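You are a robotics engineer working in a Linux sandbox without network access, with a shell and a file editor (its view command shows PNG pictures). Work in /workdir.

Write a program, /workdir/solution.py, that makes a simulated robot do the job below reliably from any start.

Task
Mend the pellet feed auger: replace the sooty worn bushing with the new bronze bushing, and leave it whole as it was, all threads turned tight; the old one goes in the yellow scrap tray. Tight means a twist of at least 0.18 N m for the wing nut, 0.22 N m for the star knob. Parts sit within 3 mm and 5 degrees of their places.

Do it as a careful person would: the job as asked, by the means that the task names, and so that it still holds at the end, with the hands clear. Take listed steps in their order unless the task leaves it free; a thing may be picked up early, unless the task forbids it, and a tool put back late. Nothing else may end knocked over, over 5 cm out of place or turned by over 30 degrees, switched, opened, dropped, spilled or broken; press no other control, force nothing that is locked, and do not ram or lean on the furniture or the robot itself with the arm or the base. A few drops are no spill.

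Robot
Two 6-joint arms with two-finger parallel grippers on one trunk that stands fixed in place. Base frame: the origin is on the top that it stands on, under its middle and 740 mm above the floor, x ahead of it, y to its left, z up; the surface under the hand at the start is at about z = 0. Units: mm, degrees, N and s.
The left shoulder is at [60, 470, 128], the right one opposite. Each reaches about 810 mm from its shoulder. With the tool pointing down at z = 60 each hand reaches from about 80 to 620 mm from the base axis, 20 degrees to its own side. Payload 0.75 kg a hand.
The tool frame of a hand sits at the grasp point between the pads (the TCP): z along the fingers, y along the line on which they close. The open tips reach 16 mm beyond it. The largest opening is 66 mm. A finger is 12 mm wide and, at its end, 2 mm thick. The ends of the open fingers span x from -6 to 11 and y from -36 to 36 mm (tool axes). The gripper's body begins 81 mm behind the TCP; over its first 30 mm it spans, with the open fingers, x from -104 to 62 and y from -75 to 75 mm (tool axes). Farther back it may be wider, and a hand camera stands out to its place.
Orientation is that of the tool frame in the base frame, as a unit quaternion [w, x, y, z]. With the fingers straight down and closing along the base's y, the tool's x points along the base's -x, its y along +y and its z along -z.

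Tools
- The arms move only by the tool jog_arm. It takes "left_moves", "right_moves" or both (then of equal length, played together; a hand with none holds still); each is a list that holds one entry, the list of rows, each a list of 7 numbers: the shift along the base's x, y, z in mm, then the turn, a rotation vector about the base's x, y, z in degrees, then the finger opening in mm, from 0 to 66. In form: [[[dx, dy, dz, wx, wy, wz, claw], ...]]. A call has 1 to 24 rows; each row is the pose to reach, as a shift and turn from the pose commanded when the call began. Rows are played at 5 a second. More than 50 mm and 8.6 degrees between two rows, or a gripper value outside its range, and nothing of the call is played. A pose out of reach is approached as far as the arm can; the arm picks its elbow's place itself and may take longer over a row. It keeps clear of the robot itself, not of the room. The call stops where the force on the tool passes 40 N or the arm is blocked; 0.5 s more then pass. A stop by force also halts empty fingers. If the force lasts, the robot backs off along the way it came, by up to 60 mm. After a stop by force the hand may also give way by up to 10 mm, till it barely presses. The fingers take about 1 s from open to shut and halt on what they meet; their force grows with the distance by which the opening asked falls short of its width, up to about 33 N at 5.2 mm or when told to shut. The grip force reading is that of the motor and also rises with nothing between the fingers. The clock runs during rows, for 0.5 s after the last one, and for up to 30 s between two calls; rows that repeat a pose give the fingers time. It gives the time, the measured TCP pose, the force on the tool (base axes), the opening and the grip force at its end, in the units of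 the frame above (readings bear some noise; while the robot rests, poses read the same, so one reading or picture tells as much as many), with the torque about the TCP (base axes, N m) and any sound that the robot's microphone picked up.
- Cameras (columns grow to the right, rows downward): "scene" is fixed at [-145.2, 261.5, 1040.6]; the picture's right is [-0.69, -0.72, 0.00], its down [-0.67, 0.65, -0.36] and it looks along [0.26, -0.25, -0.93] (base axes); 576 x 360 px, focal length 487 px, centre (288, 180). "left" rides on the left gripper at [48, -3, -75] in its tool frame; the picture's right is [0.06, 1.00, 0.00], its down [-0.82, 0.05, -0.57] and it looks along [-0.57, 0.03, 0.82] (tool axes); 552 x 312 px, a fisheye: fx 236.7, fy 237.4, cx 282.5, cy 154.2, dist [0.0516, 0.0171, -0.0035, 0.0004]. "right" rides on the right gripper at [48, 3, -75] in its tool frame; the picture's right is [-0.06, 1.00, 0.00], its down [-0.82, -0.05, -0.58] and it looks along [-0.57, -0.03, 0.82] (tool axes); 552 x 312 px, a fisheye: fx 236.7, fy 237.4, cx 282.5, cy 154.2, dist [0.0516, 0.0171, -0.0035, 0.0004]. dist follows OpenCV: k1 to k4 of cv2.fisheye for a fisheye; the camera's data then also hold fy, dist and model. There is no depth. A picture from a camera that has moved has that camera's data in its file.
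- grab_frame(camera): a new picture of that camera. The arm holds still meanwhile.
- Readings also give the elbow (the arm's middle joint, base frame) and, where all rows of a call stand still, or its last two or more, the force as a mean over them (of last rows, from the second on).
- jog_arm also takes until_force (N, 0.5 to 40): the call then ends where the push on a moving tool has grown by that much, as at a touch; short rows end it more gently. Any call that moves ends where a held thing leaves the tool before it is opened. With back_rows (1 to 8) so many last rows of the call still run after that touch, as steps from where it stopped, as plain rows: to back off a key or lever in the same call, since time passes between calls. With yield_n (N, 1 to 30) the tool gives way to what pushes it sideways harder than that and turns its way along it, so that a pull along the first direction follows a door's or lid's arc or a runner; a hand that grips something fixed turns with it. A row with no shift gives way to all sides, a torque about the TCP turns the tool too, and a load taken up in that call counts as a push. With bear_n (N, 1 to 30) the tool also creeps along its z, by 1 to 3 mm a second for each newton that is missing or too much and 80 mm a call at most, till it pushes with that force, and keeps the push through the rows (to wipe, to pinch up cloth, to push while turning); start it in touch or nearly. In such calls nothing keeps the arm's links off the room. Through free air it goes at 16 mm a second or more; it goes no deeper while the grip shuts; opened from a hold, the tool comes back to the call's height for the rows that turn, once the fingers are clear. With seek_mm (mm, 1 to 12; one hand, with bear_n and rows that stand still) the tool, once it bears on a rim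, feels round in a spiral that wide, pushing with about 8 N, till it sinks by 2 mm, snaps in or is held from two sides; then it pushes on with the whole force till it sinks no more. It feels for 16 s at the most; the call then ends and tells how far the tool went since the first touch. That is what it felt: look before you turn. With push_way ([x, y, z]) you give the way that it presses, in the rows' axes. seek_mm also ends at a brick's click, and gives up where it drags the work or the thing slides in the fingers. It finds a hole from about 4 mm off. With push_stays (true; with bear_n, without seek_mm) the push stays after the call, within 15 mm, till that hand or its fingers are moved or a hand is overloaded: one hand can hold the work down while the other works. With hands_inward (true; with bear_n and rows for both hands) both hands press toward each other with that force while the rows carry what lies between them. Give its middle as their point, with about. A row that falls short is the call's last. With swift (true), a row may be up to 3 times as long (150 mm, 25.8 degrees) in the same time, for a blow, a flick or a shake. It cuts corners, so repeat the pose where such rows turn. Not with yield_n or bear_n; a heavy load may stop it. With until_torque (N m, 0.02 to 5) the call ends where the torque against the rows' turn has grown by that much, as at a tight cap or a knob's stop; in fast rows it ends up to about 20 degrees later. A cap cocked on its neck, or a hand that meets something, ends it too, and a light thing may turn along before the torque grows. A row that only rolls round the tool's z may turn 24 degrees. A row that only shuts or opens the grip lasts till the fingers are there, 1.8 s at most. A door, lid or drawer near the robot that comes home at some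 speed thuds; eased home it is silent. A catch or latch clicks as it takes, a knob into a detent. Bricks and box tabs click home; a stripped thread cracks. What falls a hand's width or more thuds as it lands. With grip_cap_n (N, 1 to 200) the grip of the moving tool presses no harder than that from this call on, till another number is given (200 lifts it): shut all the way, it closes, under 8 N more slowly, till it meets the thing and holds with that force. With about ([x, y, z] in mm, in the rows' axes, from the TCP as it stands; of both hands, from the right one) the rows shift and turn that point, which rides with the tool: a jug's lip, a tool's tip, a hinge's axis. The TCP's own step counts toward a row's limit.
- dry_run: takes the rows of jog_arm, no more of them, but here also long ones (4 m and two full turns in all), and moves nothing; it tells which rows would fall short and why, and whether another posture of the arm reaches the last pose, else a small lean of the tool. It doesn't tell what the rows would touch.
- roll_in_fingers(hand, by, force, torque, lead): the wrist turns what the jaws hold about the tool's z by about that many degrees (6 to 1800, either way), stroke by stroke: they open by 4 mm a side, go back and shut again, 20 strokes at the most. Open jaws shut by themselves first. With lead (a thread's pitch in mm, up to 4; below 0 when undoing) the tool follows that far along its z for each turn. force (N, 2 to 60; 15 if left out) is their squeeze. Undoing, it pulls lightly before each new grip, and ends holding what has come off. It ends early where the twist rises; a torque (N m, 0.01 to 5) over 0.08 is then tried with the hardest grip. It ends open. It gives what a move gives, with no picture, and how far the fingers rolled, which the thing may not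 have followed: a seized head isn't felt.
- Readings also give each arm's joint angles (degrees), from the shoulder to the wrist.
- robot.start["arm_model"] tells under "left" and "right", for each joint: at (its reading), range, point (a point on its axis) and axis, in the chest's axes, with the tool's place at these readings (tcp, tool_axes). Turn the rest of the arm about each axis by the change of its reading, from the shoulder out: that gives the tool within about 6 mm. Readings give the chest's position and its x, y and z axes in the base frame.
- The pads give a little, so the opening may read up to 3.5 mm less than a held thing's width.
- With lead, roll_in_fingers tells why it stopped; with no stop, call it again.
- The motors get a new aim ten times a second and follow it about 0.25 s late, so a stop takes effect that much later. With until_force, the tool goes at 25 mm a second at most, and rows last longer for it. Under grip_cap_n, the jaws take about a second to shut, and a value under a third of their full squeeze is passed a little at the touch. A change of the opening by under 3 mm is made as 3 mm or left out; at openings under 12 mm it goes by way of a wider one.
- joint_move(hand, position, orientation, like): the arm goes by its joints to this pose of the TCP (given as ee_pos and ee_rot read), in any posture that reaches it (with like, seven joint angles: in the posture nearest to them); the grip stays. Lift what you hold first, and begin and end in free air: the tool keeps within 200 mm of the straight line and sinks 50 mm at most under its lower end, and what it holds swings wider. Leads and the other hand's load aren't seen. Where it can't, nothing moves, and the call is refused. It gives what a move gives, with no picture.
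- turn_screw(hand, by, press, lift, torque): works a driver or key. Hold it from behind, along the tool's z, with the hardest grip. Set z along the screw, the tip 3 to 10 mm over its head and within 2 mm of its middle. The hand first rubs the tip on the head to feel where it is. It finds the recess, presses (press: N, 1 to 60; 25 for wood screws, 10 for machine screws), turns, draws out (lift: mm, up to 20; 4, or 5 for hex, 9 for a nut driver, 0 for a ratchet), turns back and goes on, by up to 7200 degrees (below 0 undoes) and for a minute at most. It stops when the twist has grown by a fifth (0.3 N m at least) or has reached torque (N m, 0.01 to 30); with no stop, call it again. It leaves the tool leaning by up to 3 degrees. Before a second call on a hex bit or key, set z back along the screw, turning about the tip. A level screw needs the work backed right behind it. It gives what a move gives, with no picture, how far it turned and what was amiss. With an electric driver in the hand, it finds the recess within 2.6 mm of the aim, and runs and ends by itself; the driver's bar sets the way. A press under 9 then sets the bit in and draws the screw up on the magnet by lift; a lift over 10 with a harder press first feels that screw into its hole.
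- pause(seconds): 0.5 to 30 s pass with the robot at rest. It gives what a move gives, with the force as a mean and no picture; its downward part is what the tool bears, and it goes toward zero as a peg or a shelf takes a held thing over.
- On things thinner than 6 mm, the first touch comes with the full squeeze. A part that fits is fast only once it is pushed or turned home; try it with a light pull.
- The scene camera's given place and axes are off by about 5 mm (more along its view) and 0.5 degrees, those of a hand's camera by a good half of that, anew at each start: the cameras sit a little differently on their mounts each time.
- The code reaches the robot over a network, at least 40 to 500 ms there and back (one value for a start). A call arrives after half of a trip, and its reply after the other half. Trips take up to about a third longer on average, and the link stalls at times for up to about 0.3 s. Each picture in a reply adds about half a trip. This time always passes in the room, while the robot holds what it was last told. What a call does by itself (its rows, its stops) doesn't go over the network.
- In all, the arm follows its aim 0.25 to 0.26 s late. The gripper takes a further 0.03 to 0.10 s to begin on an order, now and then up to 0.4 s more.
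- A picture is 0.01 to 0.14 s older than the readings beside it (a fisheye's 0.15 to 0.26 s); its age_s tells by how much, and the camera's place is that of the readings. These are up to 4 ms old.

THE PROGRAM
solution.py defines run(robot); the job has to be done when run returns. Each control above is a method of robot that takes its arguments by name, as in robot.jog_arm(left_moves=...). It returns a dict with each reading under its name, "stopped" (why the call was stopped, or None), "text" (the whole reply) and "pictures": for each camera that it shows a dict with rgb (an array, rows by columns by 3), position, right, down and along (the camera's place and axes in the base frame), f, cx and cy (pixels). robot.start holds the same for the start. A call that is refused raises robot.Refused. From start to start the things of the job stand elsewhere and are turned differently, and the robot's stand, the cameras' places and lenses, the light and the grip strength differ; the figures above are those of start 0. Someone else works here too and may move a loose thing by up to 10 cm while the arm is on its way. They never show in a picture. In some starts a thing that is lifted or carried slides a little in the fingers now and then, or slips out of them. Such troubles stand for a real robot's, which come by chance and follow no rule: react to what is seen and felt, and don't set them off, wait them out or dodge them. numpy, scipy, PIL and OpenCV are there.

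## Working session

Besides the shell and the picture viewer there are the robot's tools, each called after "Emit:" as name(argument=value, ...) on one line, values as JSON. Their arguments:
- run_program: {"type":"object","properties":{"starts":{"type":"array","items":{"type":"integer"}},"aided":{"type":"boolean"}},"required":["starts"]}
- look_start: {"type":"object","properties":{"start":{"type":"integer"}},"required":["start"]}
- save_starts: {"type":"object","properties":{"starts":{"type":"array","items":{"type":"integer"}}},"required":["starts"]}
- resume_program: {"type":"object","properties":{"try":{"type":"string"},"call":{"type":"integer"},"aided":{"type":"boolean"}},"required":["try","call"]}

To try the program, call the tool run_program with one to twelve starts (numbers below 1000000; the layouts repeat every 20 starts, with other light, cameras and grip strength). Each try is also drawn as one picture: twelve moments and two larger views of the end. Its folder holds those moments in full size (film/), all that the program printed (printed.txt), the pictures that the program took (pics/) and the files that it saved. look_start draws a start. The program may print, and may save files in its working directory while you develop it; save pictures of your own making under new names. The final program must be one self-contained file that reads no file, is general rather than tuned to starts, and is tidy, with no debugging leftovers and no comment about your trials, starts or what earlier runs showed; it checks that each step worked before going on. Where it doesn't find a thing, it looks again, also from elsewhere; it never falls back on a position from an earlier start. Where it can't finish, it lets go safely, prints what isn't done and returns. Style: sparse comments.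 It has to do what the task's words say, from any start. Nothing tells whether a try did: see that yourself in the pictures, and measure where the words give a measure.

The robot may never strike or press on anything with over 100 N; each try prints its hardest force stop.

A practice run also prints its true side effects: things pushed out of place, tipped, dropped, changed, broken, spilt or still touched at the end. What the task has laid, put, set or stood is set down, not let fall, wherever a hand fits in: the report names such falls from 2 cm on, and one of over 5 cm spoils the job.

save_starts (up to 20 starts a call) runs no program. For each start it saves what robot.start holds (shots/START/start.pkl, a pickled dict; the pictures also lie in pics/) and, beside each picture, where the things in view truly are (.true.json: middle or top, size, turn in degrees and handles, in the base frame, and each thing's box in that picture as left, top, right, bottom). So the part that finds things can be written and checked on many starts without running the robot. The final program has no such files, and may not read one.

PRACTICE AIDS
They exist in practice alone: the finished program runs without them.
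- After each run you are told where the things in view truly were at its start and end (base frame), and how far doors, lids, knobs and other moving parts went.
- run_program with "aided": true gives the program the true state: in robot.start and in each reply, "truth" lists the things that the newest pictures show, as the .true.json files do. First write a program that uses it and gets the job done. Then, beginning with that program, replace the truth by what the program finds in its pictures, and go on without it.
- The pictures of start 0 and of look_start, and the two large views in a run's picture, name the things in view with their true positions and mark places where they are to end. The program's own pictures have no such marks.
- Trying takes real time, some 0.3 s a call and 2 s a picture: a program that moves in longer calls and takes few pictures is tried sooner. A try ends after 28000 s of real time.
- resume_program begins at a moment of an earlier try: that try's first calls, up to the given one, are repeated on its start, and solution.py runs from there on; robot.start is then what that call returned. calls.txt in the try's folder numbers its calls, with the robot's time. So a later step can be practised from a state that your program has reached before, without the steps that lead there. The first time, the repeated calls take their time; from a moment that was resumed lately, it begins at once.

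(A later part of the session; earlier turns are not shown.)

```bash
cd /workdir && cat src/10_geom.py src/40_robot.py src/50_plan.py
```

```text
"""Mends the pellet feed auger: strips it, swaps the bushing and builds it up again."""
import collections
import functools
import itertools

import cv2
import numpy as np
from scipy.spatial import KDTree
from scipy.spatial.transform import Rotation

X, Y, Z = np.eye(3)
DOWN = np.diag([-1.0, 1.0, -1.0])


def rot(w):
    return cv2.Rodrigues(np.radians(np.asarray(w, float)))[0]


def rotvec(R):
    return Rotation.from_matrix(R).as_rotvec(degrees=True)


def pose(R=np.eye(3), p=(0, 0, 0)):
    T = np.eye(4)
    T[:3, :3], T[:3, 3] = R, p
    return T


def inv(T):
    return pose(T[:3, :3].T, -T[:3, :3].T @ T[:3, 3])


def carry(T, P):
    return np.asarray(P, float) @ T[:3, :3].T + T[:3, 3]


def carry_all(poses, P):
    return np.asarray(P, float) @ poses[:, :3, :3].transpose(0, 2, 1) + poses[:, None, :3, 3]


def nudge(T, d):
    """T, or a stack of poses, shifted by d[:3] and turned by d[3:] about its own origin, in its parent's axes."""
    T = np.array(T)
    T[..., :3, :3] = rot(d[3:]) @ T[..., :3, :3]
    T[..., :3, 3] += d[:3]
    return T


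def gap(A, B):
    """The nudge that takes B to A."""
    return np.r_[A[:3, 3] - B[:3, 3], rotvec(A[:3, :3] @ B[:3, :3].T)]


def raised(T, dz):
    return pose(p=Z * dz) @ T


def rolled(T, angle):
    return T @ pose(rot(Z * angle))


def upright(p, yaw=0.0):
    return pose(rot(Z * yaw), p)


def hand_pose(p, yaw, lean=0.0):
    """Fingers down at p; a positive lean takes the wrist away from the camera's side."""
    return pose(rot(Z * yaw) @ rot(Y * lean) @ DOWN, p)


def yaw_of(T):
    return np.degrees(np.arctan2(-T[0, 1], T[1, 1]))


def heading(v):
    return np.degrees(np.arctan2(v[1], v[0]))


def tilt_of(T):
    return np.degrees(np.arccos(np.clip(T[2, 2], -1, 1)))


def wrap(a, period=360.0):
    return (a + period / 2) % period - period / 2


def square(reach, step):
    """A grid of shifts in a plane."""
    return np.mgrid[-reach:reach + 1e-6:step, -reach:reach + 1e-6:step].reshape(2, -1).T


def norm(v):
    return float(np.linalg.norm(v))


class Chain:
    """The joint chain of one arm, as the motors read it."""

    def __init__(self, model, chest):
        self.live = [i for i, a in enumerate(model["axis"]) if norm(a) > 0.5]
        self.at = np.array(model["at"])[self.live]
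        self.points = np.array(model["point"])[self.live] + chest
        axes = np.array(model["axis"])[self.live]
        self.axes = axes / np.linalg.norm(axes, axis=1)[:, None]
        self.limits = np.array(model["range"], float)[self.live]
        self.tool = pose(Rotation.from_matrix(np.array(model["tool_axes"]).T).as_matrix(), np.array(model["tcp"]) + chest)
        tool, axes, points = self.links(np.zeros(6))
        self.sense = np.sign(axes[0, 2])
        self.bones = points[2] - points[1], norm(points[4] - points[2]), norm(tool[:3, 3] - points[4])

    def links(self, q):
        """The tool's pose, and each joint's axis and a point on it."""
        R, p, axes, points = np.eye(3), np.zeros(3), np.zeros((6, 3)), np.zeros((6, 3))
        for i, turn in enumerate(q - self.at):
            axes[i], points[i] = R @ self.axes[i], R @ self.points[i] + p
            R = R @ rot(self.axes[i] * turn)
            p = points[i] - R @ self.points[i]
        return pose(R, p) @ self.tool, axes, points

    def forward(self, q):
        return self.links(q)[0]

    def inverse(self, goals):
        """Joint angles for a stack of poses, with the elbow up; one that is too far gets a stretched elbow."""
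        upper, fore, hand = self.bones
        x, y, z = (goals[:, :3, 3] - hand * goals[:, :3, 2] - self.points[1]).T
        crook, upper = np.arctan2(upper[0], upper[2]), norm(upper)
        bend = np.arccos(np.clip((x * x + y * y + z * z - upper ** 2 - fore ** 2) / (2 * upper * fore), -1, 1))
        swing = np.arctan2(y, x)
        stoop = np.arctan2(np.hypot(x, y), z) - np.arctan2(fore * np.sin(bend), upper + fore * np.cos(bend))
        M = Rotation.from_euler("ZY", np.c_[swing, stoop + bend]).inv().as_matrix() @ goals[:, :3, :3]
        return np.degrees(np.c_[self.sense * swing, stoop - crook, bend + crook, self.sense * np.arctan2(M[:, 1, 2], M[:, 0, 2]),
                                np.arccos(np.clip(M[:, 2, 2], -1, 1)), self.sense * np.arctan2(M[:, 2, 1], -M[:, 2, 0])])

    def solve(self, goal, q):
        """Joint angles near q for the goal, or None."""
        q = np.array(q, float)
        for _ in range(25):
            T, axes, points = self.links(q)
            e = gap(goal, T)
            if np.abs(e).max() < 0.01:
                return q
            J = np.vstack([np.radians(np.cross(axes, T[:3, 3] - points).T), axes.T])
            step = np.linalg.solve(J.T @ J + 1e-4 * np.eye(6), J.T @ e)
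            q += step * min(1.0, 25 / np.abs(step[:5]).max())
        return None


class Trouble(Exception):
    pass


class Calibration:
    """Kalman filter for the auger's place and, per arm, joint offsets, camera mount, base and local error."""

    def __init__(self):
        arm = np.r_[0.6, 0.6, 0.6, 2.5, 2.5, 2.5, [3.0] * 3, [0.35] * 3, [1.5] * 3, [0.4] * 3, [0.1] * 3]
        self.x = np.zeros(3 + 2 * len(arm))
        self.P = np.diag(np.r_[1.0, 1.0, 1.0, arm, arm] ** 2)
        self.first = {"left": 3, "right": 3 + len(arm)}
        self.local_spread = arm[15:] ** 2

    def auger(self, x=None):
        x = self.x if x is None else x
        return upright((x[0], x[1], 0), x[2])

    def suppose(self, T):
        """Starts anew from a rough place of the auger."""
        self.x[:3] = *T[:2, 3], yaw_of(T)
        self.P[:3], self.P[:, :3] = 0, 0
        self.P[:3, :3] = np.diag([22.0, 22.0, 5.0]) ** 2

    def age(self, hand, distance):
        """The local error fades as the hand moves on."""
        i = np.arange(15, 21) + self.first[hand]
        keep = np.exp(-distance / 150)
        self.x[i] *= keep
        self.P[i] *= keep
        self.P[:, i] *= keep
        self.P[i, i] += (1 - keep ** 2) * self.local_spread + self.local_spread * 0.05

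    def observe(self, predict, fit):
        """predict(x) gives a camera pose; fit(pose, covariance) gives its correction and covariance, or None."""
        T = predict(self.x)
        H = np.array([gap(predict(self.x + 0.01 * unit), T) * 100 for unit in np.eye(len(self.x))]).T
        S = H @ self.P @ H.T + np.diag([0.1] * 3 + [0.03] * 3) ** 2
        found = fit(T, S)
        if found is None:
            return False
        d, spread = found
        K = self.P @ H.T @ np.linalg.inv(S)
        step = K @ d
        self.x = self.x + step
        self.x = self.x + K @ (H @ step - gap(predict(self.x), T))
        self.P = self.P - K @ (S - spread) @ K.T
        return True


class Arm:
    """One arm, moved in true poses: the readings corrected by the calibration."""

    # Short of the robot's own body, of a wall behind the shoulder, of the stretched elbow and of the wrist's flip.
    LIMITS = np.array([(-76, 76), (-18, 68), (27, 170), (-120, 120), (9, 123.5), (-171, 171)])
    HOME = np.array([0.0, -12, 80, 0, 112, 0])
    EASE = np.array([1.5, 5, 22, 10, 10, 10])
    FRICTION = np.array([0.15, 0.25, 0.55, 0.22, 0.28, 0.25])

    def __init__(self, robot, name, calibration):
        self.robot, self.name, self.cal = robot, name, calibration
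        start = robot.start
        self.chain = Chain(start["arm_model"][name], np.array(start["chest position"]))
        self.shoulder = self.chain.points[1]
        self.side = np.sign(self.shoulder[1])
        self.take(start)
        self.lens = inv(self.chain.forward(self.q)) @ View(start["pictures"][name]).read
        self.claw = 66.0
        self.learned = np.zeros((2, 6))
        self.lag = self.band(self.q).mean(0)
        self.adrift, self.calibrated = True, False
        self.load, self.grasp, self.width, self.shunned = None, None, 0.0, []
        self.last_look = self.tool

    def take(self, reply):
        w, x, y, z = reply[self.name + "_ee_rot"]
        read = pose(Rotation.from_quat([x, y, z, w]).as_matrix(), reply[self.name + "_ee_pos"])
        coarse = np.array(reply[self.name + "_joint angles"])[self.chain.live]
        fine = self.chain.solve(read, coarse)
        self.q = coarse if fine is None else fine
        self.opening = reply[self.name + "_opening"]
        self.twist = -np.dot(reply[self.name + "_torque"], read[:3, 2])
        return reply

    def errors(self, x=None):
        first = self.cal.first[self.name]
        return (self.cal.x if x is None else x)[first:first + 21]

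    def tool_at(self, q, x=None):
        e = self.errors(x)
        return nudge(self.chain.forward(q + e[:6]), e[15:] + np.r_[e[12:15], 0, 0, 0])

    def mount(self, x=None):
        return nudge(self.lens, self.errors(x)[6:12])

    @property
    def tool(self):
        return self.tool_at(self.q)

    def as_read(self, goal):
        e = self.errors()
        return nudge(goal, -e[15:] - np.r_[e[12:15], 0, 0, 0])

    def joints(self, goal, q):
        """The joint readings near q that put the true tool at the goal, or None."""
        q = self.chain.solve(self.as_read(goal), q + self.errors()[:6])
        return None if q is None else q - self.errors()[:6]

    def postures(self, goals):
        return self.chain.inverse(self.as_read(goals)) - self.errors()[:6]

    def reach(self, goal, spare=0.0):
        """The joint readings for the goal, or None if they are beyond the limits."""
        q = self.postures(goal[None])[0]
        return q if self.strain(q) <= 1 + spare else None

    def strain(self, q):
        """0 well within the joints' limits, 1 at the nearest one."""
        return np.maximum(0, (1 - np.minimum(q - self.LIMITS[:, 0], self.LIMITS[:, 1] - q) / self.EASE).max(-1))

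    def band(self, q):
        """Command less reading of each joint as it turns down and as it turns up: its sag, less and plus its friction."""
        T, axes, points = self.chain.links(q)
        masses, load = np.array([points[2], points[4], T[:3, 3]]), np.zeros(6)
        for i in (1, 2):
            load[i] = axes[i] @ np.cross((0.6, 0.6, 0.4) @ (masses - points[i]), Z) / 500
        friction = self.FRICTION + (0, 0.5 * abs(load[1]), 0, 0, 0, 0)
        return 0.92 * load + np.array([-friction, friction]) + self.learned

    def send(self, rows, claw=None, **options):
        """Plays rows and keeps track of how far the command leads the joints."""
        claws = np.broadcast_to(self.claw if claw is None else claw, len(rows))
        poses = [np.eye(4), *(nudge(np.eye(4), row) for row in rows)]
        if any(norm(d[:3]) > 49 or norm(d[3:]) > 8.4 for d in map(gap, poses[1:], poses)):
            options["swift"] = True
        moves = [[float(v) for v in (*row, c)] for row, c in zip(rows, claws)]
        aim = nudge(self.chain.forward(self.q + self.lag), rows[-1])
        reply = self.take(self.robot.jog_arm(**{self.name + "_moves": [moves]}, **options))
        self.claw = float(claws[-1])
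        if "left the tool" in reply["text"]:
            self.width = np.inf
        q = self.chain.solve(aim, self.q)
        if q is None or reply["stopped"] or "out of reach" in reply["text"]:
            self.lag, self.adrift = self.band(self.q).mean(0), True
        else:
            self.lag = q - self.q
        return reply

    def resync(self):
        """In free air: orders the pose that the arm is in, so that the command is known again."""
        aim = self.q + self.band(self.q).mean(0)
        T = self.chain.forward(aim)
        x, y, z, w = Rotation.from_matrix(T[:3, :3]).as_quat().tolist()
        try:
            self.take(self.robot.joint_move(hand=self.name, position=T[:3, 3].tolist(), orientation=[w, x, y, z]))
        except self.robot.Refused:
            return
        self.lag, self.adrift = aim - self.q, False

    def rest(self, seconds=0.5):
        before = self.q
        self.take(self.robot.pause(seconds=seconds))
        self.lag = self.lag + before - self.q

    def play(self, targets, claw=None, eager=1.0, learn=0.0, **options):
        """Plays joint targets, each joint led by its friction in the way that it goes. In free air it can learn that lead."""
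        start, q, rows = self.chain.forward(self.q + self.lag), self.q, []
        low, high = self.band(q)
        way = np.clip(2 * (self.lag - low) / np.maximum(high - low, 0.1) - 1, -1, 1)
        for new in targets:
            way = np.clip(way + (new - q) * 14, -1, 1)
            q = new
            low, high = self.band(q)
            rows.append(gap(self.chain.forward(q + (low + high + (high - low) * way * eager) / 2), start))
        reply = self.send(rows, claw, **options)
        if learn and not self.adrift:
            shares = np.clip([0.5 - way, 0.5 + way], 0, 1)
            self.learned = np.clip(self.learned + learn * shares * np.clip(q - self.q, -0.5, 0.5), -0.7, 0.7)
        return reply

    def follow(self, goals, claw=None, **options):
        targets = [self.q]
        for goal in goals:
            targets.append(self.joints(goal, targets[-1]))
            if targets[-1] is None:
                raise Trouble("a pose is out of reach")
        return self.play(targets[1:], claw, **options)

    def move(self, goal, speed=15.0, claw=None, **options):
        """Goes straight to the goal, by so many mm a row."""
        here = self.tool
        d = gap(goal, here)
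        n = int(np.clip(np.ceil(max(norm(d[:3]) / speed, norm(d[3:]) / 7)), 1, 24))
        return self.follow([nudge(here, d * (i + 1) / n) for i in range(n)], claw, **options)

    def travel(self, way, claw=None):
        """Goes through these joint poses, with a soft start and end."""
        way = np.vstack([self.q, way])
        shifts = np.linalg.norm(np.diff([self.tool_at(q)[:3, 3] for q in way], axis=0), axis=1)
        turns = np.abs(np.diff(way, axis=0))
        rows = np.r_[0, np.cumsum(np.c_[shifts / 30, turns / (6, 6, 6, 6, 6, 13), turns.sum(1) / 17].max(1) + 1e-6)]
        t = np.linspace(0, 1, int(np.ceil(rows[-1])) + 1)[1:]
        t = (t - 0.4 * np.sin(2 * np.pi * t) / (2 * np.pi)) * rows[-1]
        targets = np.transpose([np.interp(t, rows, joint) for joint in way.T])
        for first in range(0, len(targets), 24):
            reply = self.play(targets[first:first + 24], claw, learn=0.25)
            if reply["stopped"]:
                break
        return reply

    def settle(self, goal, side=0.7, height=1.5, tries=3):
        for _ in range(tries):
            e = gap(goal, self.tool)
            if norm(e[:2]) < side and abs(e[2]) < height and norm(e[3:]) < 1:
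                return
            self.move(goal, 8, learn=0.6)

    def arrive(self, goal, side=0.8, height=1.0):
        """As settle, for a pose that nothing should keep the hand from."""
        self.settle(goal, side, height, 4)
        e = gap(goal, self.tool)
        if norm(e[:2]) > 3.5 or abs(e[2]) > 4.5:
            self.adrift = True
            raise Trouble("the fingers are held up")

    def approach(self, goal):
        self.move(goal, 10, learn=0.6)
        self.arrive(goal)

    def grip(self, claw):
        return self.send([np.zeros(6)], claw)

    def take_up(self, part, grasp):
        self.load, self.grasp, self.width = part, grasp, self.opening
        part.lifted_at, part.pose, part.pinned = part.tilt(), None, False

    def has_lost(self):
        """Whether the load has gone; the fingers may have shut on a pin instead."""
        return self.load is not None and self.opening < max(2, self.width - 12)

    def release(self):
        """Stops pushing, then opens the fingers a little."""
        self.play([self.q, self.q], (self.claw, min(66, self.opening + 14)), eager=0)

    def look(self):
        self.rest()
        view = View(self.robot.grab_frame(camera=self.name)["pictures"][self.name])
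        q = self.chain.solve(view.read @ inv(self.lens), self.q)
        view.q, view.opening = self.q if q is None else q, self.opening
        moved = gap(self.tool, self.last_look)
        self.cal.age(self.name, norm(moved[:3]) + norm(moved[3:]))
        self.last_look = self.tool
        self.place(view)
        return view

    def camera(self, view, x=None):
        return self.tool_at(view.q, x) @ self.mount(x)

    def place(self, view):
        view.pose = self.camera(view)
        view.tool = self.tool_at(view.q)
        view.mask_fingers(self.mount(), view.opening)

    def fit_fingers(self, view):
        """Finds the camera's true place on the hand from the outline of the open fingers."""
        points, along = [], []
        for side in (-1, 1):
            for a, b, t in FINGER_EDGES:
                a, b = ((np.array(v) + Y * view.opening / 2) * (1, side, 1) for v in (a, b))
                points.append(a + t[:, None] * (b - a))
                along.append(np.tile(-side * (b - a) / norm(b - a), (len(t), 1)))
        edges = np.vstack(points), np.vstack(along)

        def fit(T, S):
            normal = view.project_edges(*edges, T)[1]
            shifts = np.mgrid[-11:12, -11:12, -11:12].reshape(3, -1).T * np.sqrt(np.diag(S)[:3]) / 3
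            uv = view.pixels(edges[0] - shifts[:, None], T)
            finger, beside = (view.sample(uv + k * normal)[..., 0] for k in (-2, 2))
            shift = shifts[np.clip(beside - finger, 0, 35).sum(1).argmax()]
            d, spread, share, _ = fit_edges(view, lambda _: edges, lambda d: nudge(T, d), S, (5, 5, 4, 3, 2, 2), 0.6,
                                            rising=True, start=np.r_[shift, 0, 0, 0])
            return (d, spread + np.diag([0.15] * 3 + [0.0] * 3) ** 2) if share > 0.7 else None

        ok = self.cal.observe(self.mount, fit)
        self.place(view)
        return ok

    def fit_auger(self, view, shape, others=(), wide=False, guess=None):
        """Corrects the calibration by the auger's edges; others are (solids, pose in the auger's frame)."""
        def edges(camera):
            return seen_edges(view, shape, camera, others, 2.5)

        def fit(T, S):
            start = T if guess is None else guess
            for reach in (32, 6) if wide else ():
                P, along = edges(start)
                if len(P) < 60:
                    return None
                start = start @ view.best_turn(P, along, start, reach)
            reaches = (9, 9, 7, 7, 5, 5, 4, 3, 3, 2, 2, 2) if wide else (4, 3, 3, 2, 2)
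            d, spread, view.share, view.count = fit_edges(view, edges, lambda d: nudge(start, d), S, reaches)
            return (gap(nudge(start, d), T), spread) if view.share > 0.55 and view.count > 60 else None

        view.share = view.count = 0
        ok = self.cal.observe(lambda x: inv(self.cal.auger(x)) @ self.camera(view, x), fit)
        self.place(view)
        return ok


Places = collections.namedtuple("Places", "costs poses rise")
HAND_BOXES = [((-104, -75, -135), (62, 75, -81)), ((20, -25, -100), (66, 25, -62)), ((-55, -55, -245), (55, 55, -135))]
HAND_CORNERS = np.array([(x, y, high[2]) for low, high in HAND_BOXES for x in (low[0], high[0]) for y in (low[1], high[1])])
KNUCKLES = [(-10, -30, -40), (-10, 30, -40)]
STROKE_OPEN = 45.0
CHANCE = np.random.default_rng(0)
SWEEP = np.array([1, 1, 1, 0.5, 0.5, 0.2])  # how much each joint moves the hand


def outside(P, low, high):
    return np.maximum(np.subtract(low, P), P - high).max(1)


def clearance(tool, opening, points, kind=None, grasp=None):
    """How far the hand, and what it holds, stays from the points and the hand's body from the table."""
    near = points[np.abs(points - tool[:3, 3] + 110 * tool[:3, 2]).max(1) < 200]
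    room = carry(tool, HAND_CORNERS)[:, 2].min() - 8
    if len(near):
        P = carry(inv(tool), near)
        x, y, back = P[:, 0], np.abs(P[:, 1]) - opening / 2, 16 - P[:, 2]
        fingers = np.max([-2 - 0.365 * back - x, x - 7.7 - 0.2 * back, -y, y - 2.1 - 0.43 * back, -back, back - 97], 0)
        room = min(room, fingers.min(), *(outside(P, *box).min() - 5 for box in HAND_BOXES))
        if kind is not None:
            room = min(room, outside(carry(inv(grasp), P), kind.low, kind.high).min())
    return room


def forearm_clearance(arm, q, points):
    tall = points[points[:, 2] > 110]
    elbow, wrist = arm.chain.links(q)[2][[2, 4]]
    t = np.clip((tall - wrist) @ (elbow - wrist) / norm(elbow - wrist) ** 2, 0, 1)
    return np.linalg.norm(tall - wrist - t[:, None] * (elbow - wrist), axis=1).min(initial=500) - 45


def hop(lean, share):
    """How far the open hand rises on its way back, so that it passes over the part, also with the lower finger."""
    return 18 + 0.3 * abs(lean) * np.sin(np.pi * share)


def lean_of(tool):
    return 180 - tilt_of(tool)


class Planner:
    """Rates poses and ways of one arm among obstacle points."""

    def __init__(self, arm, points):
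        self.arm, self.points, self.known = arm, points, {}

    def strains(self, tools, opening, rise, strokes):
        """What it costs the arm to work at each of these poses and rise from it, or inf; strokes turn half a round from there."""
        arm = self.arm
        # A hold that is already taken gets some leeway.
        spare, dip = (0.45, 5) if arm.load else (0.0, 1)
        q = arm.postures(tools)
        strain = np.maximum(arm.strain(q), arm.strain(arm.postures(raised(tools, rise))))
        from_base = np.maximum(np.abs(carry_all(tools, KNUCKLES) - arm.shoulder * (1, 1, 0)) - Z * 80, 0)
        strain = np.maximum(strain, (185 - np.linalg.norm(from_base, axis=2).min(1)) / 32)
        tips = carry_all(tools, fingertips(opening))
        fine = (strain <= 1 + spare) & (tips[..., 2].min(1) > -dip) & (carry_all(tools, HAND_CORNERS)[..., 2].min(1) > 8.5)
        costs = strain + 2 * np.maximum(strain - 0.7, 0) + 8 * np.maximum(strain - 0.9, 0) + np.abs(q[:, 5]) / 600
        if strokes:
            lean = np.degrees(np.arccos(np.clip(-tools[:, 2, 2], -1, 1)))
            fine &= (np.abs(q[:, 5] + 180 * arm.chain.sense) < arm.LIMITS[5, 1]) & (lean < 27 + 20 * spare)
            costs += (np.maximum(lean - 12, 0) / 7) ** 2
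        return np.where(fine, costs, np.inf)

    def crowding(self, tool, opening, rise, strokes):
        """What the things around such a pose add to its cost."""
        if any(norm(d[:3]) < 45 and norm(d[3:]) < 25 for d in (gap(raised(tool, rise), T) for T in self.arm.shunned)):
            return np.inf
        poses = [(tool, opening - 18), *((raised(tool, dz), opening) for dz in np.linspace(0, rise, 4))]
        if strokes:
            poses += [(rolled(tool, roll), STROKE_OPEN) for roll in (0, 180)]
            for t in np.linspace(0, 1, 13):
                poses += [(rolled(tool, 180 * t), opening - 20), (raised(rolled(tool, 180 * t), hop(lean_of(tool), t)), STROKE_OPEN)]
        room = min(12, forearm_clearance(self.arm, self.arm.postures(tool[None])[0], self.points))
        for T, gape in poses:
            room = min(room, clearance(T, gape, self.points))
            if room < (-1.5 if self.arm.load else 0.5):
                return np.inf
        return 1.5 * (1 - room / 12) + max(0, 3 - room)

    def cheapest(self, tools, extras, work, bound=np.inf, count=1, most=400):
        """So many of the poses, as (cost, index), that cost least and less than bound; work is (opening, rise, strokes)."""
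        least, found = extras + self.strains(tools, *work), []
        for i in np.argsort(least)[:most]:
            if least[i] >= bound:
                break
            key = (np.round(tools[i, :3] * (100, 100, 100, 1)).astype(int).tobytes(), work)
                self.known[key] = self.crowding(tools[i], *work)
            if least[i] + self.known[key] < bound:
                found = sorted([*found, (least[i] + self.known[key], i)])[:count]
                bound = found[-1][0] if len(found) == count else bound
        return found

    def placing(self, kind, grasp, opening, places, bound=np.inf):
        """The cheapest of the places for a part held so, as (cost, pose); the pose is None if there is none."""
        costs, poses, rise = places
        if len(poses) and tilt_of(poses[0]) % 179 > 1:
            # A tilted part is spun about its axis till the fingers close level.
            poses = np.vstack([rolled(poses, turn - yaw_of(inv(grasp))) for turn in (0, 180)])
            costs = np.tile(costs, 2)
        strokes = kind.pitch > 0 and bool((poses[:, 2, 3] > 100).any())
        for cost, i in self.cheapest(poses @ inv(grasp), costs, (opening, rise, strokes), bound) if len(poses) else ():
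            return cost, poses[i]
        return np.inf, None

    def hold(self, kind, source, rise, places, strokes=False, step=15):
        """The cheapest hold on a part at source with which it also gets to one of the places, or None."""
        if not len(places.poses):
            return None
        best, opening = (np.inf, None), kind.grip(source)[2]
        slant = abs(tilt_of(source) - tilt_of(places.poses[0])) / 2
        leans = range(-52, 53, 4) if slant > 10 else range(-42, 43, 6)
        ways = itertools.product(leans, *(((0, 15, -15, 30, -30), (0, 6, -6)) if kind is PLATE else ((0,), (0,))))
        ways = [(abs(abs(lean) - slant) / 9 + 0.4 * (lean < 0) + abs(along) / 10 + abs(cant) / 3, lean, along, cant) for lean, along, cant in ways]
        for base, *way in sorted(ways):
            if base >= best[0]:
                break
            holds = kind.holds(source, step if strokes or kind.period == 15 else kind.period, *way)
            for first, i in self.cheapest(source @ holds, base, (opening, rise, strokes), best[0], 4):
                second, _ = self.placing(kind, inv(holds[i]), opening, places, best[0] - first)
                best = min(best, (first + second, holds[i]), key=lambda option: option[0])
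        if best[1] is None and step > 5 and (strokes or kind is BUSHING):
            return self.hold(kind, source, rise, places, strokes, 5)
        return best[1]

    def place_for_load(self, places):
        arm = self.arm
        return self.placing(arm.load.kind, arm.grasp, min(66.0, round(arm.opening) + 20), places)[1]

    def room_at(self, q, opening):
        arm = self.arm
        tool, kind = arm.tool_at(q), arm.load and arm.load.kind
        lowest = carry(tool @ arm.grasp, kind.points)[:, 2].min() if kind else tool[2, 3] - 16
        return min(lowest, clearance(tool, opening, self.points, kind, arm.grasp), forearm_clearance(arm, q, self.points))

    def ascent(self, q, opening):
        """Joint poses, with their heights, that lead up from q, sidestepping where the arm or the room asks for it."""
        arm, way = self.arm, []
        while True:
            tool = arm.tool_at(q)
            way.append((tool[2, 3], q))
            inward = (arm.shoulder - tool[:3, 3] + 200 * tool[:3, 2]) * (1, 1, 0)
            best = -np.inf, None
            for step, turn in [(0, 0), *((step, turn) for step in (18, 36) for turn in (0, 60, -60, 120, -120, 180))]:
                if tool[2, 3] > 340 or best[0] > 20 - step / 6:
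                    break
                new = arm.reach(pose(tool[:3, :3], tool[:3, 3] + rot(Z * turn) @ inward / norm(inward) * step + Z * 40),
                                spare=max(0, arm.strain(q) - 1) + 0.2)
                if new is not None:
                    new[5] = q[5] + wrap(new[5] - q[5])
                    best = max(best, (min(21, self.room_at(new, opening)) - step / 6, new), key=lambda option: option[0])
            q = best[1]
            if q is None:
                return way

    def rooms(self, way, opening):
        """The room at small steps along a way of joint poses."""
        for a, b in zip(way, way[1:]):
            for q in np.linspace(a, b, 2 + int((np.abs(b - a) * SWEEP).max() / 1.2)):
                yield self.room_at(q, opening)

    def detour(self, goal, opening, margin):
        """Legs that lead to the goal by two poses picked from a scatter around the way's ends, or None."""
        def free(*way):
            return all(room >= margin for room in self.rooms(way, opening))

        def handy(q):
            tool = self.arm.tool_at(q)
            return lean_of(tool) < 50 and (np.abs(tool[:3, 3]) < (500, 560, 400)).all() and self.room_at(q, opening) > margin + 12

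        start, scatter = self.arm.q, CHANCE.normal(size=(400, 6)) * (22, 10, 22, 15, 20, 25)
        firsts, lasts = ([q for q in np.clip([Arm.HOME, *(end + scatter)], *Arm.LIMITS.T) if handy(q) and free(end, q)] for end in (start, goal))
        ways = sorted(([start, a, b, goal] for a in firsts for b in lasts), key=lambda way: np.linalg.norm(np.diff(way, axis=0) * SWEEP, axis=1).sum())
        return next(([[q] for q in way[1:]] for way in ways[:100] + ways[100::1 + len(ways) // 300] if free(*way[1:3])), None)

    def route(self, goal, opening):
        """Legs, each a list of joint poses, that lead to the goal over everything in between; none if there is no way."""
        start = self.arm.q
        wanted = min(20, self.room_at(start, opening) - 1, self.room_at(goal, opening) - 1)
        best = min(self.rooms([start, goal], opening)), [[goal]]
        ascents = [] if best[0] >= wanted else [self.ascent(q, opening) for q in (start, goal)]
        for height, via in [*((height, []) for height in range(130, 371, 40)), (250, [Arm.HOME]), (370, [Arm.HOME])]:
            if best[0] >= wanted:
                break
            up, down = ([q for i, (z, q) in enumerate(way) if not i or z < height + 20] for way in ascents)
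            room = min(self.rooms(up + via + down[::-1], opening))
            if room > best[0] + 1:
                best = room, [leg for leg in (up[1:], via, down[-1:], down[-2::-1]) if leg]
        for margin in (min(wanted, 12), min(wanted, 4)):
            legs = best[1] if best[0] >= margin else self.detour(goal, opening, margin)
            if legs:
                return legs
        return []
```

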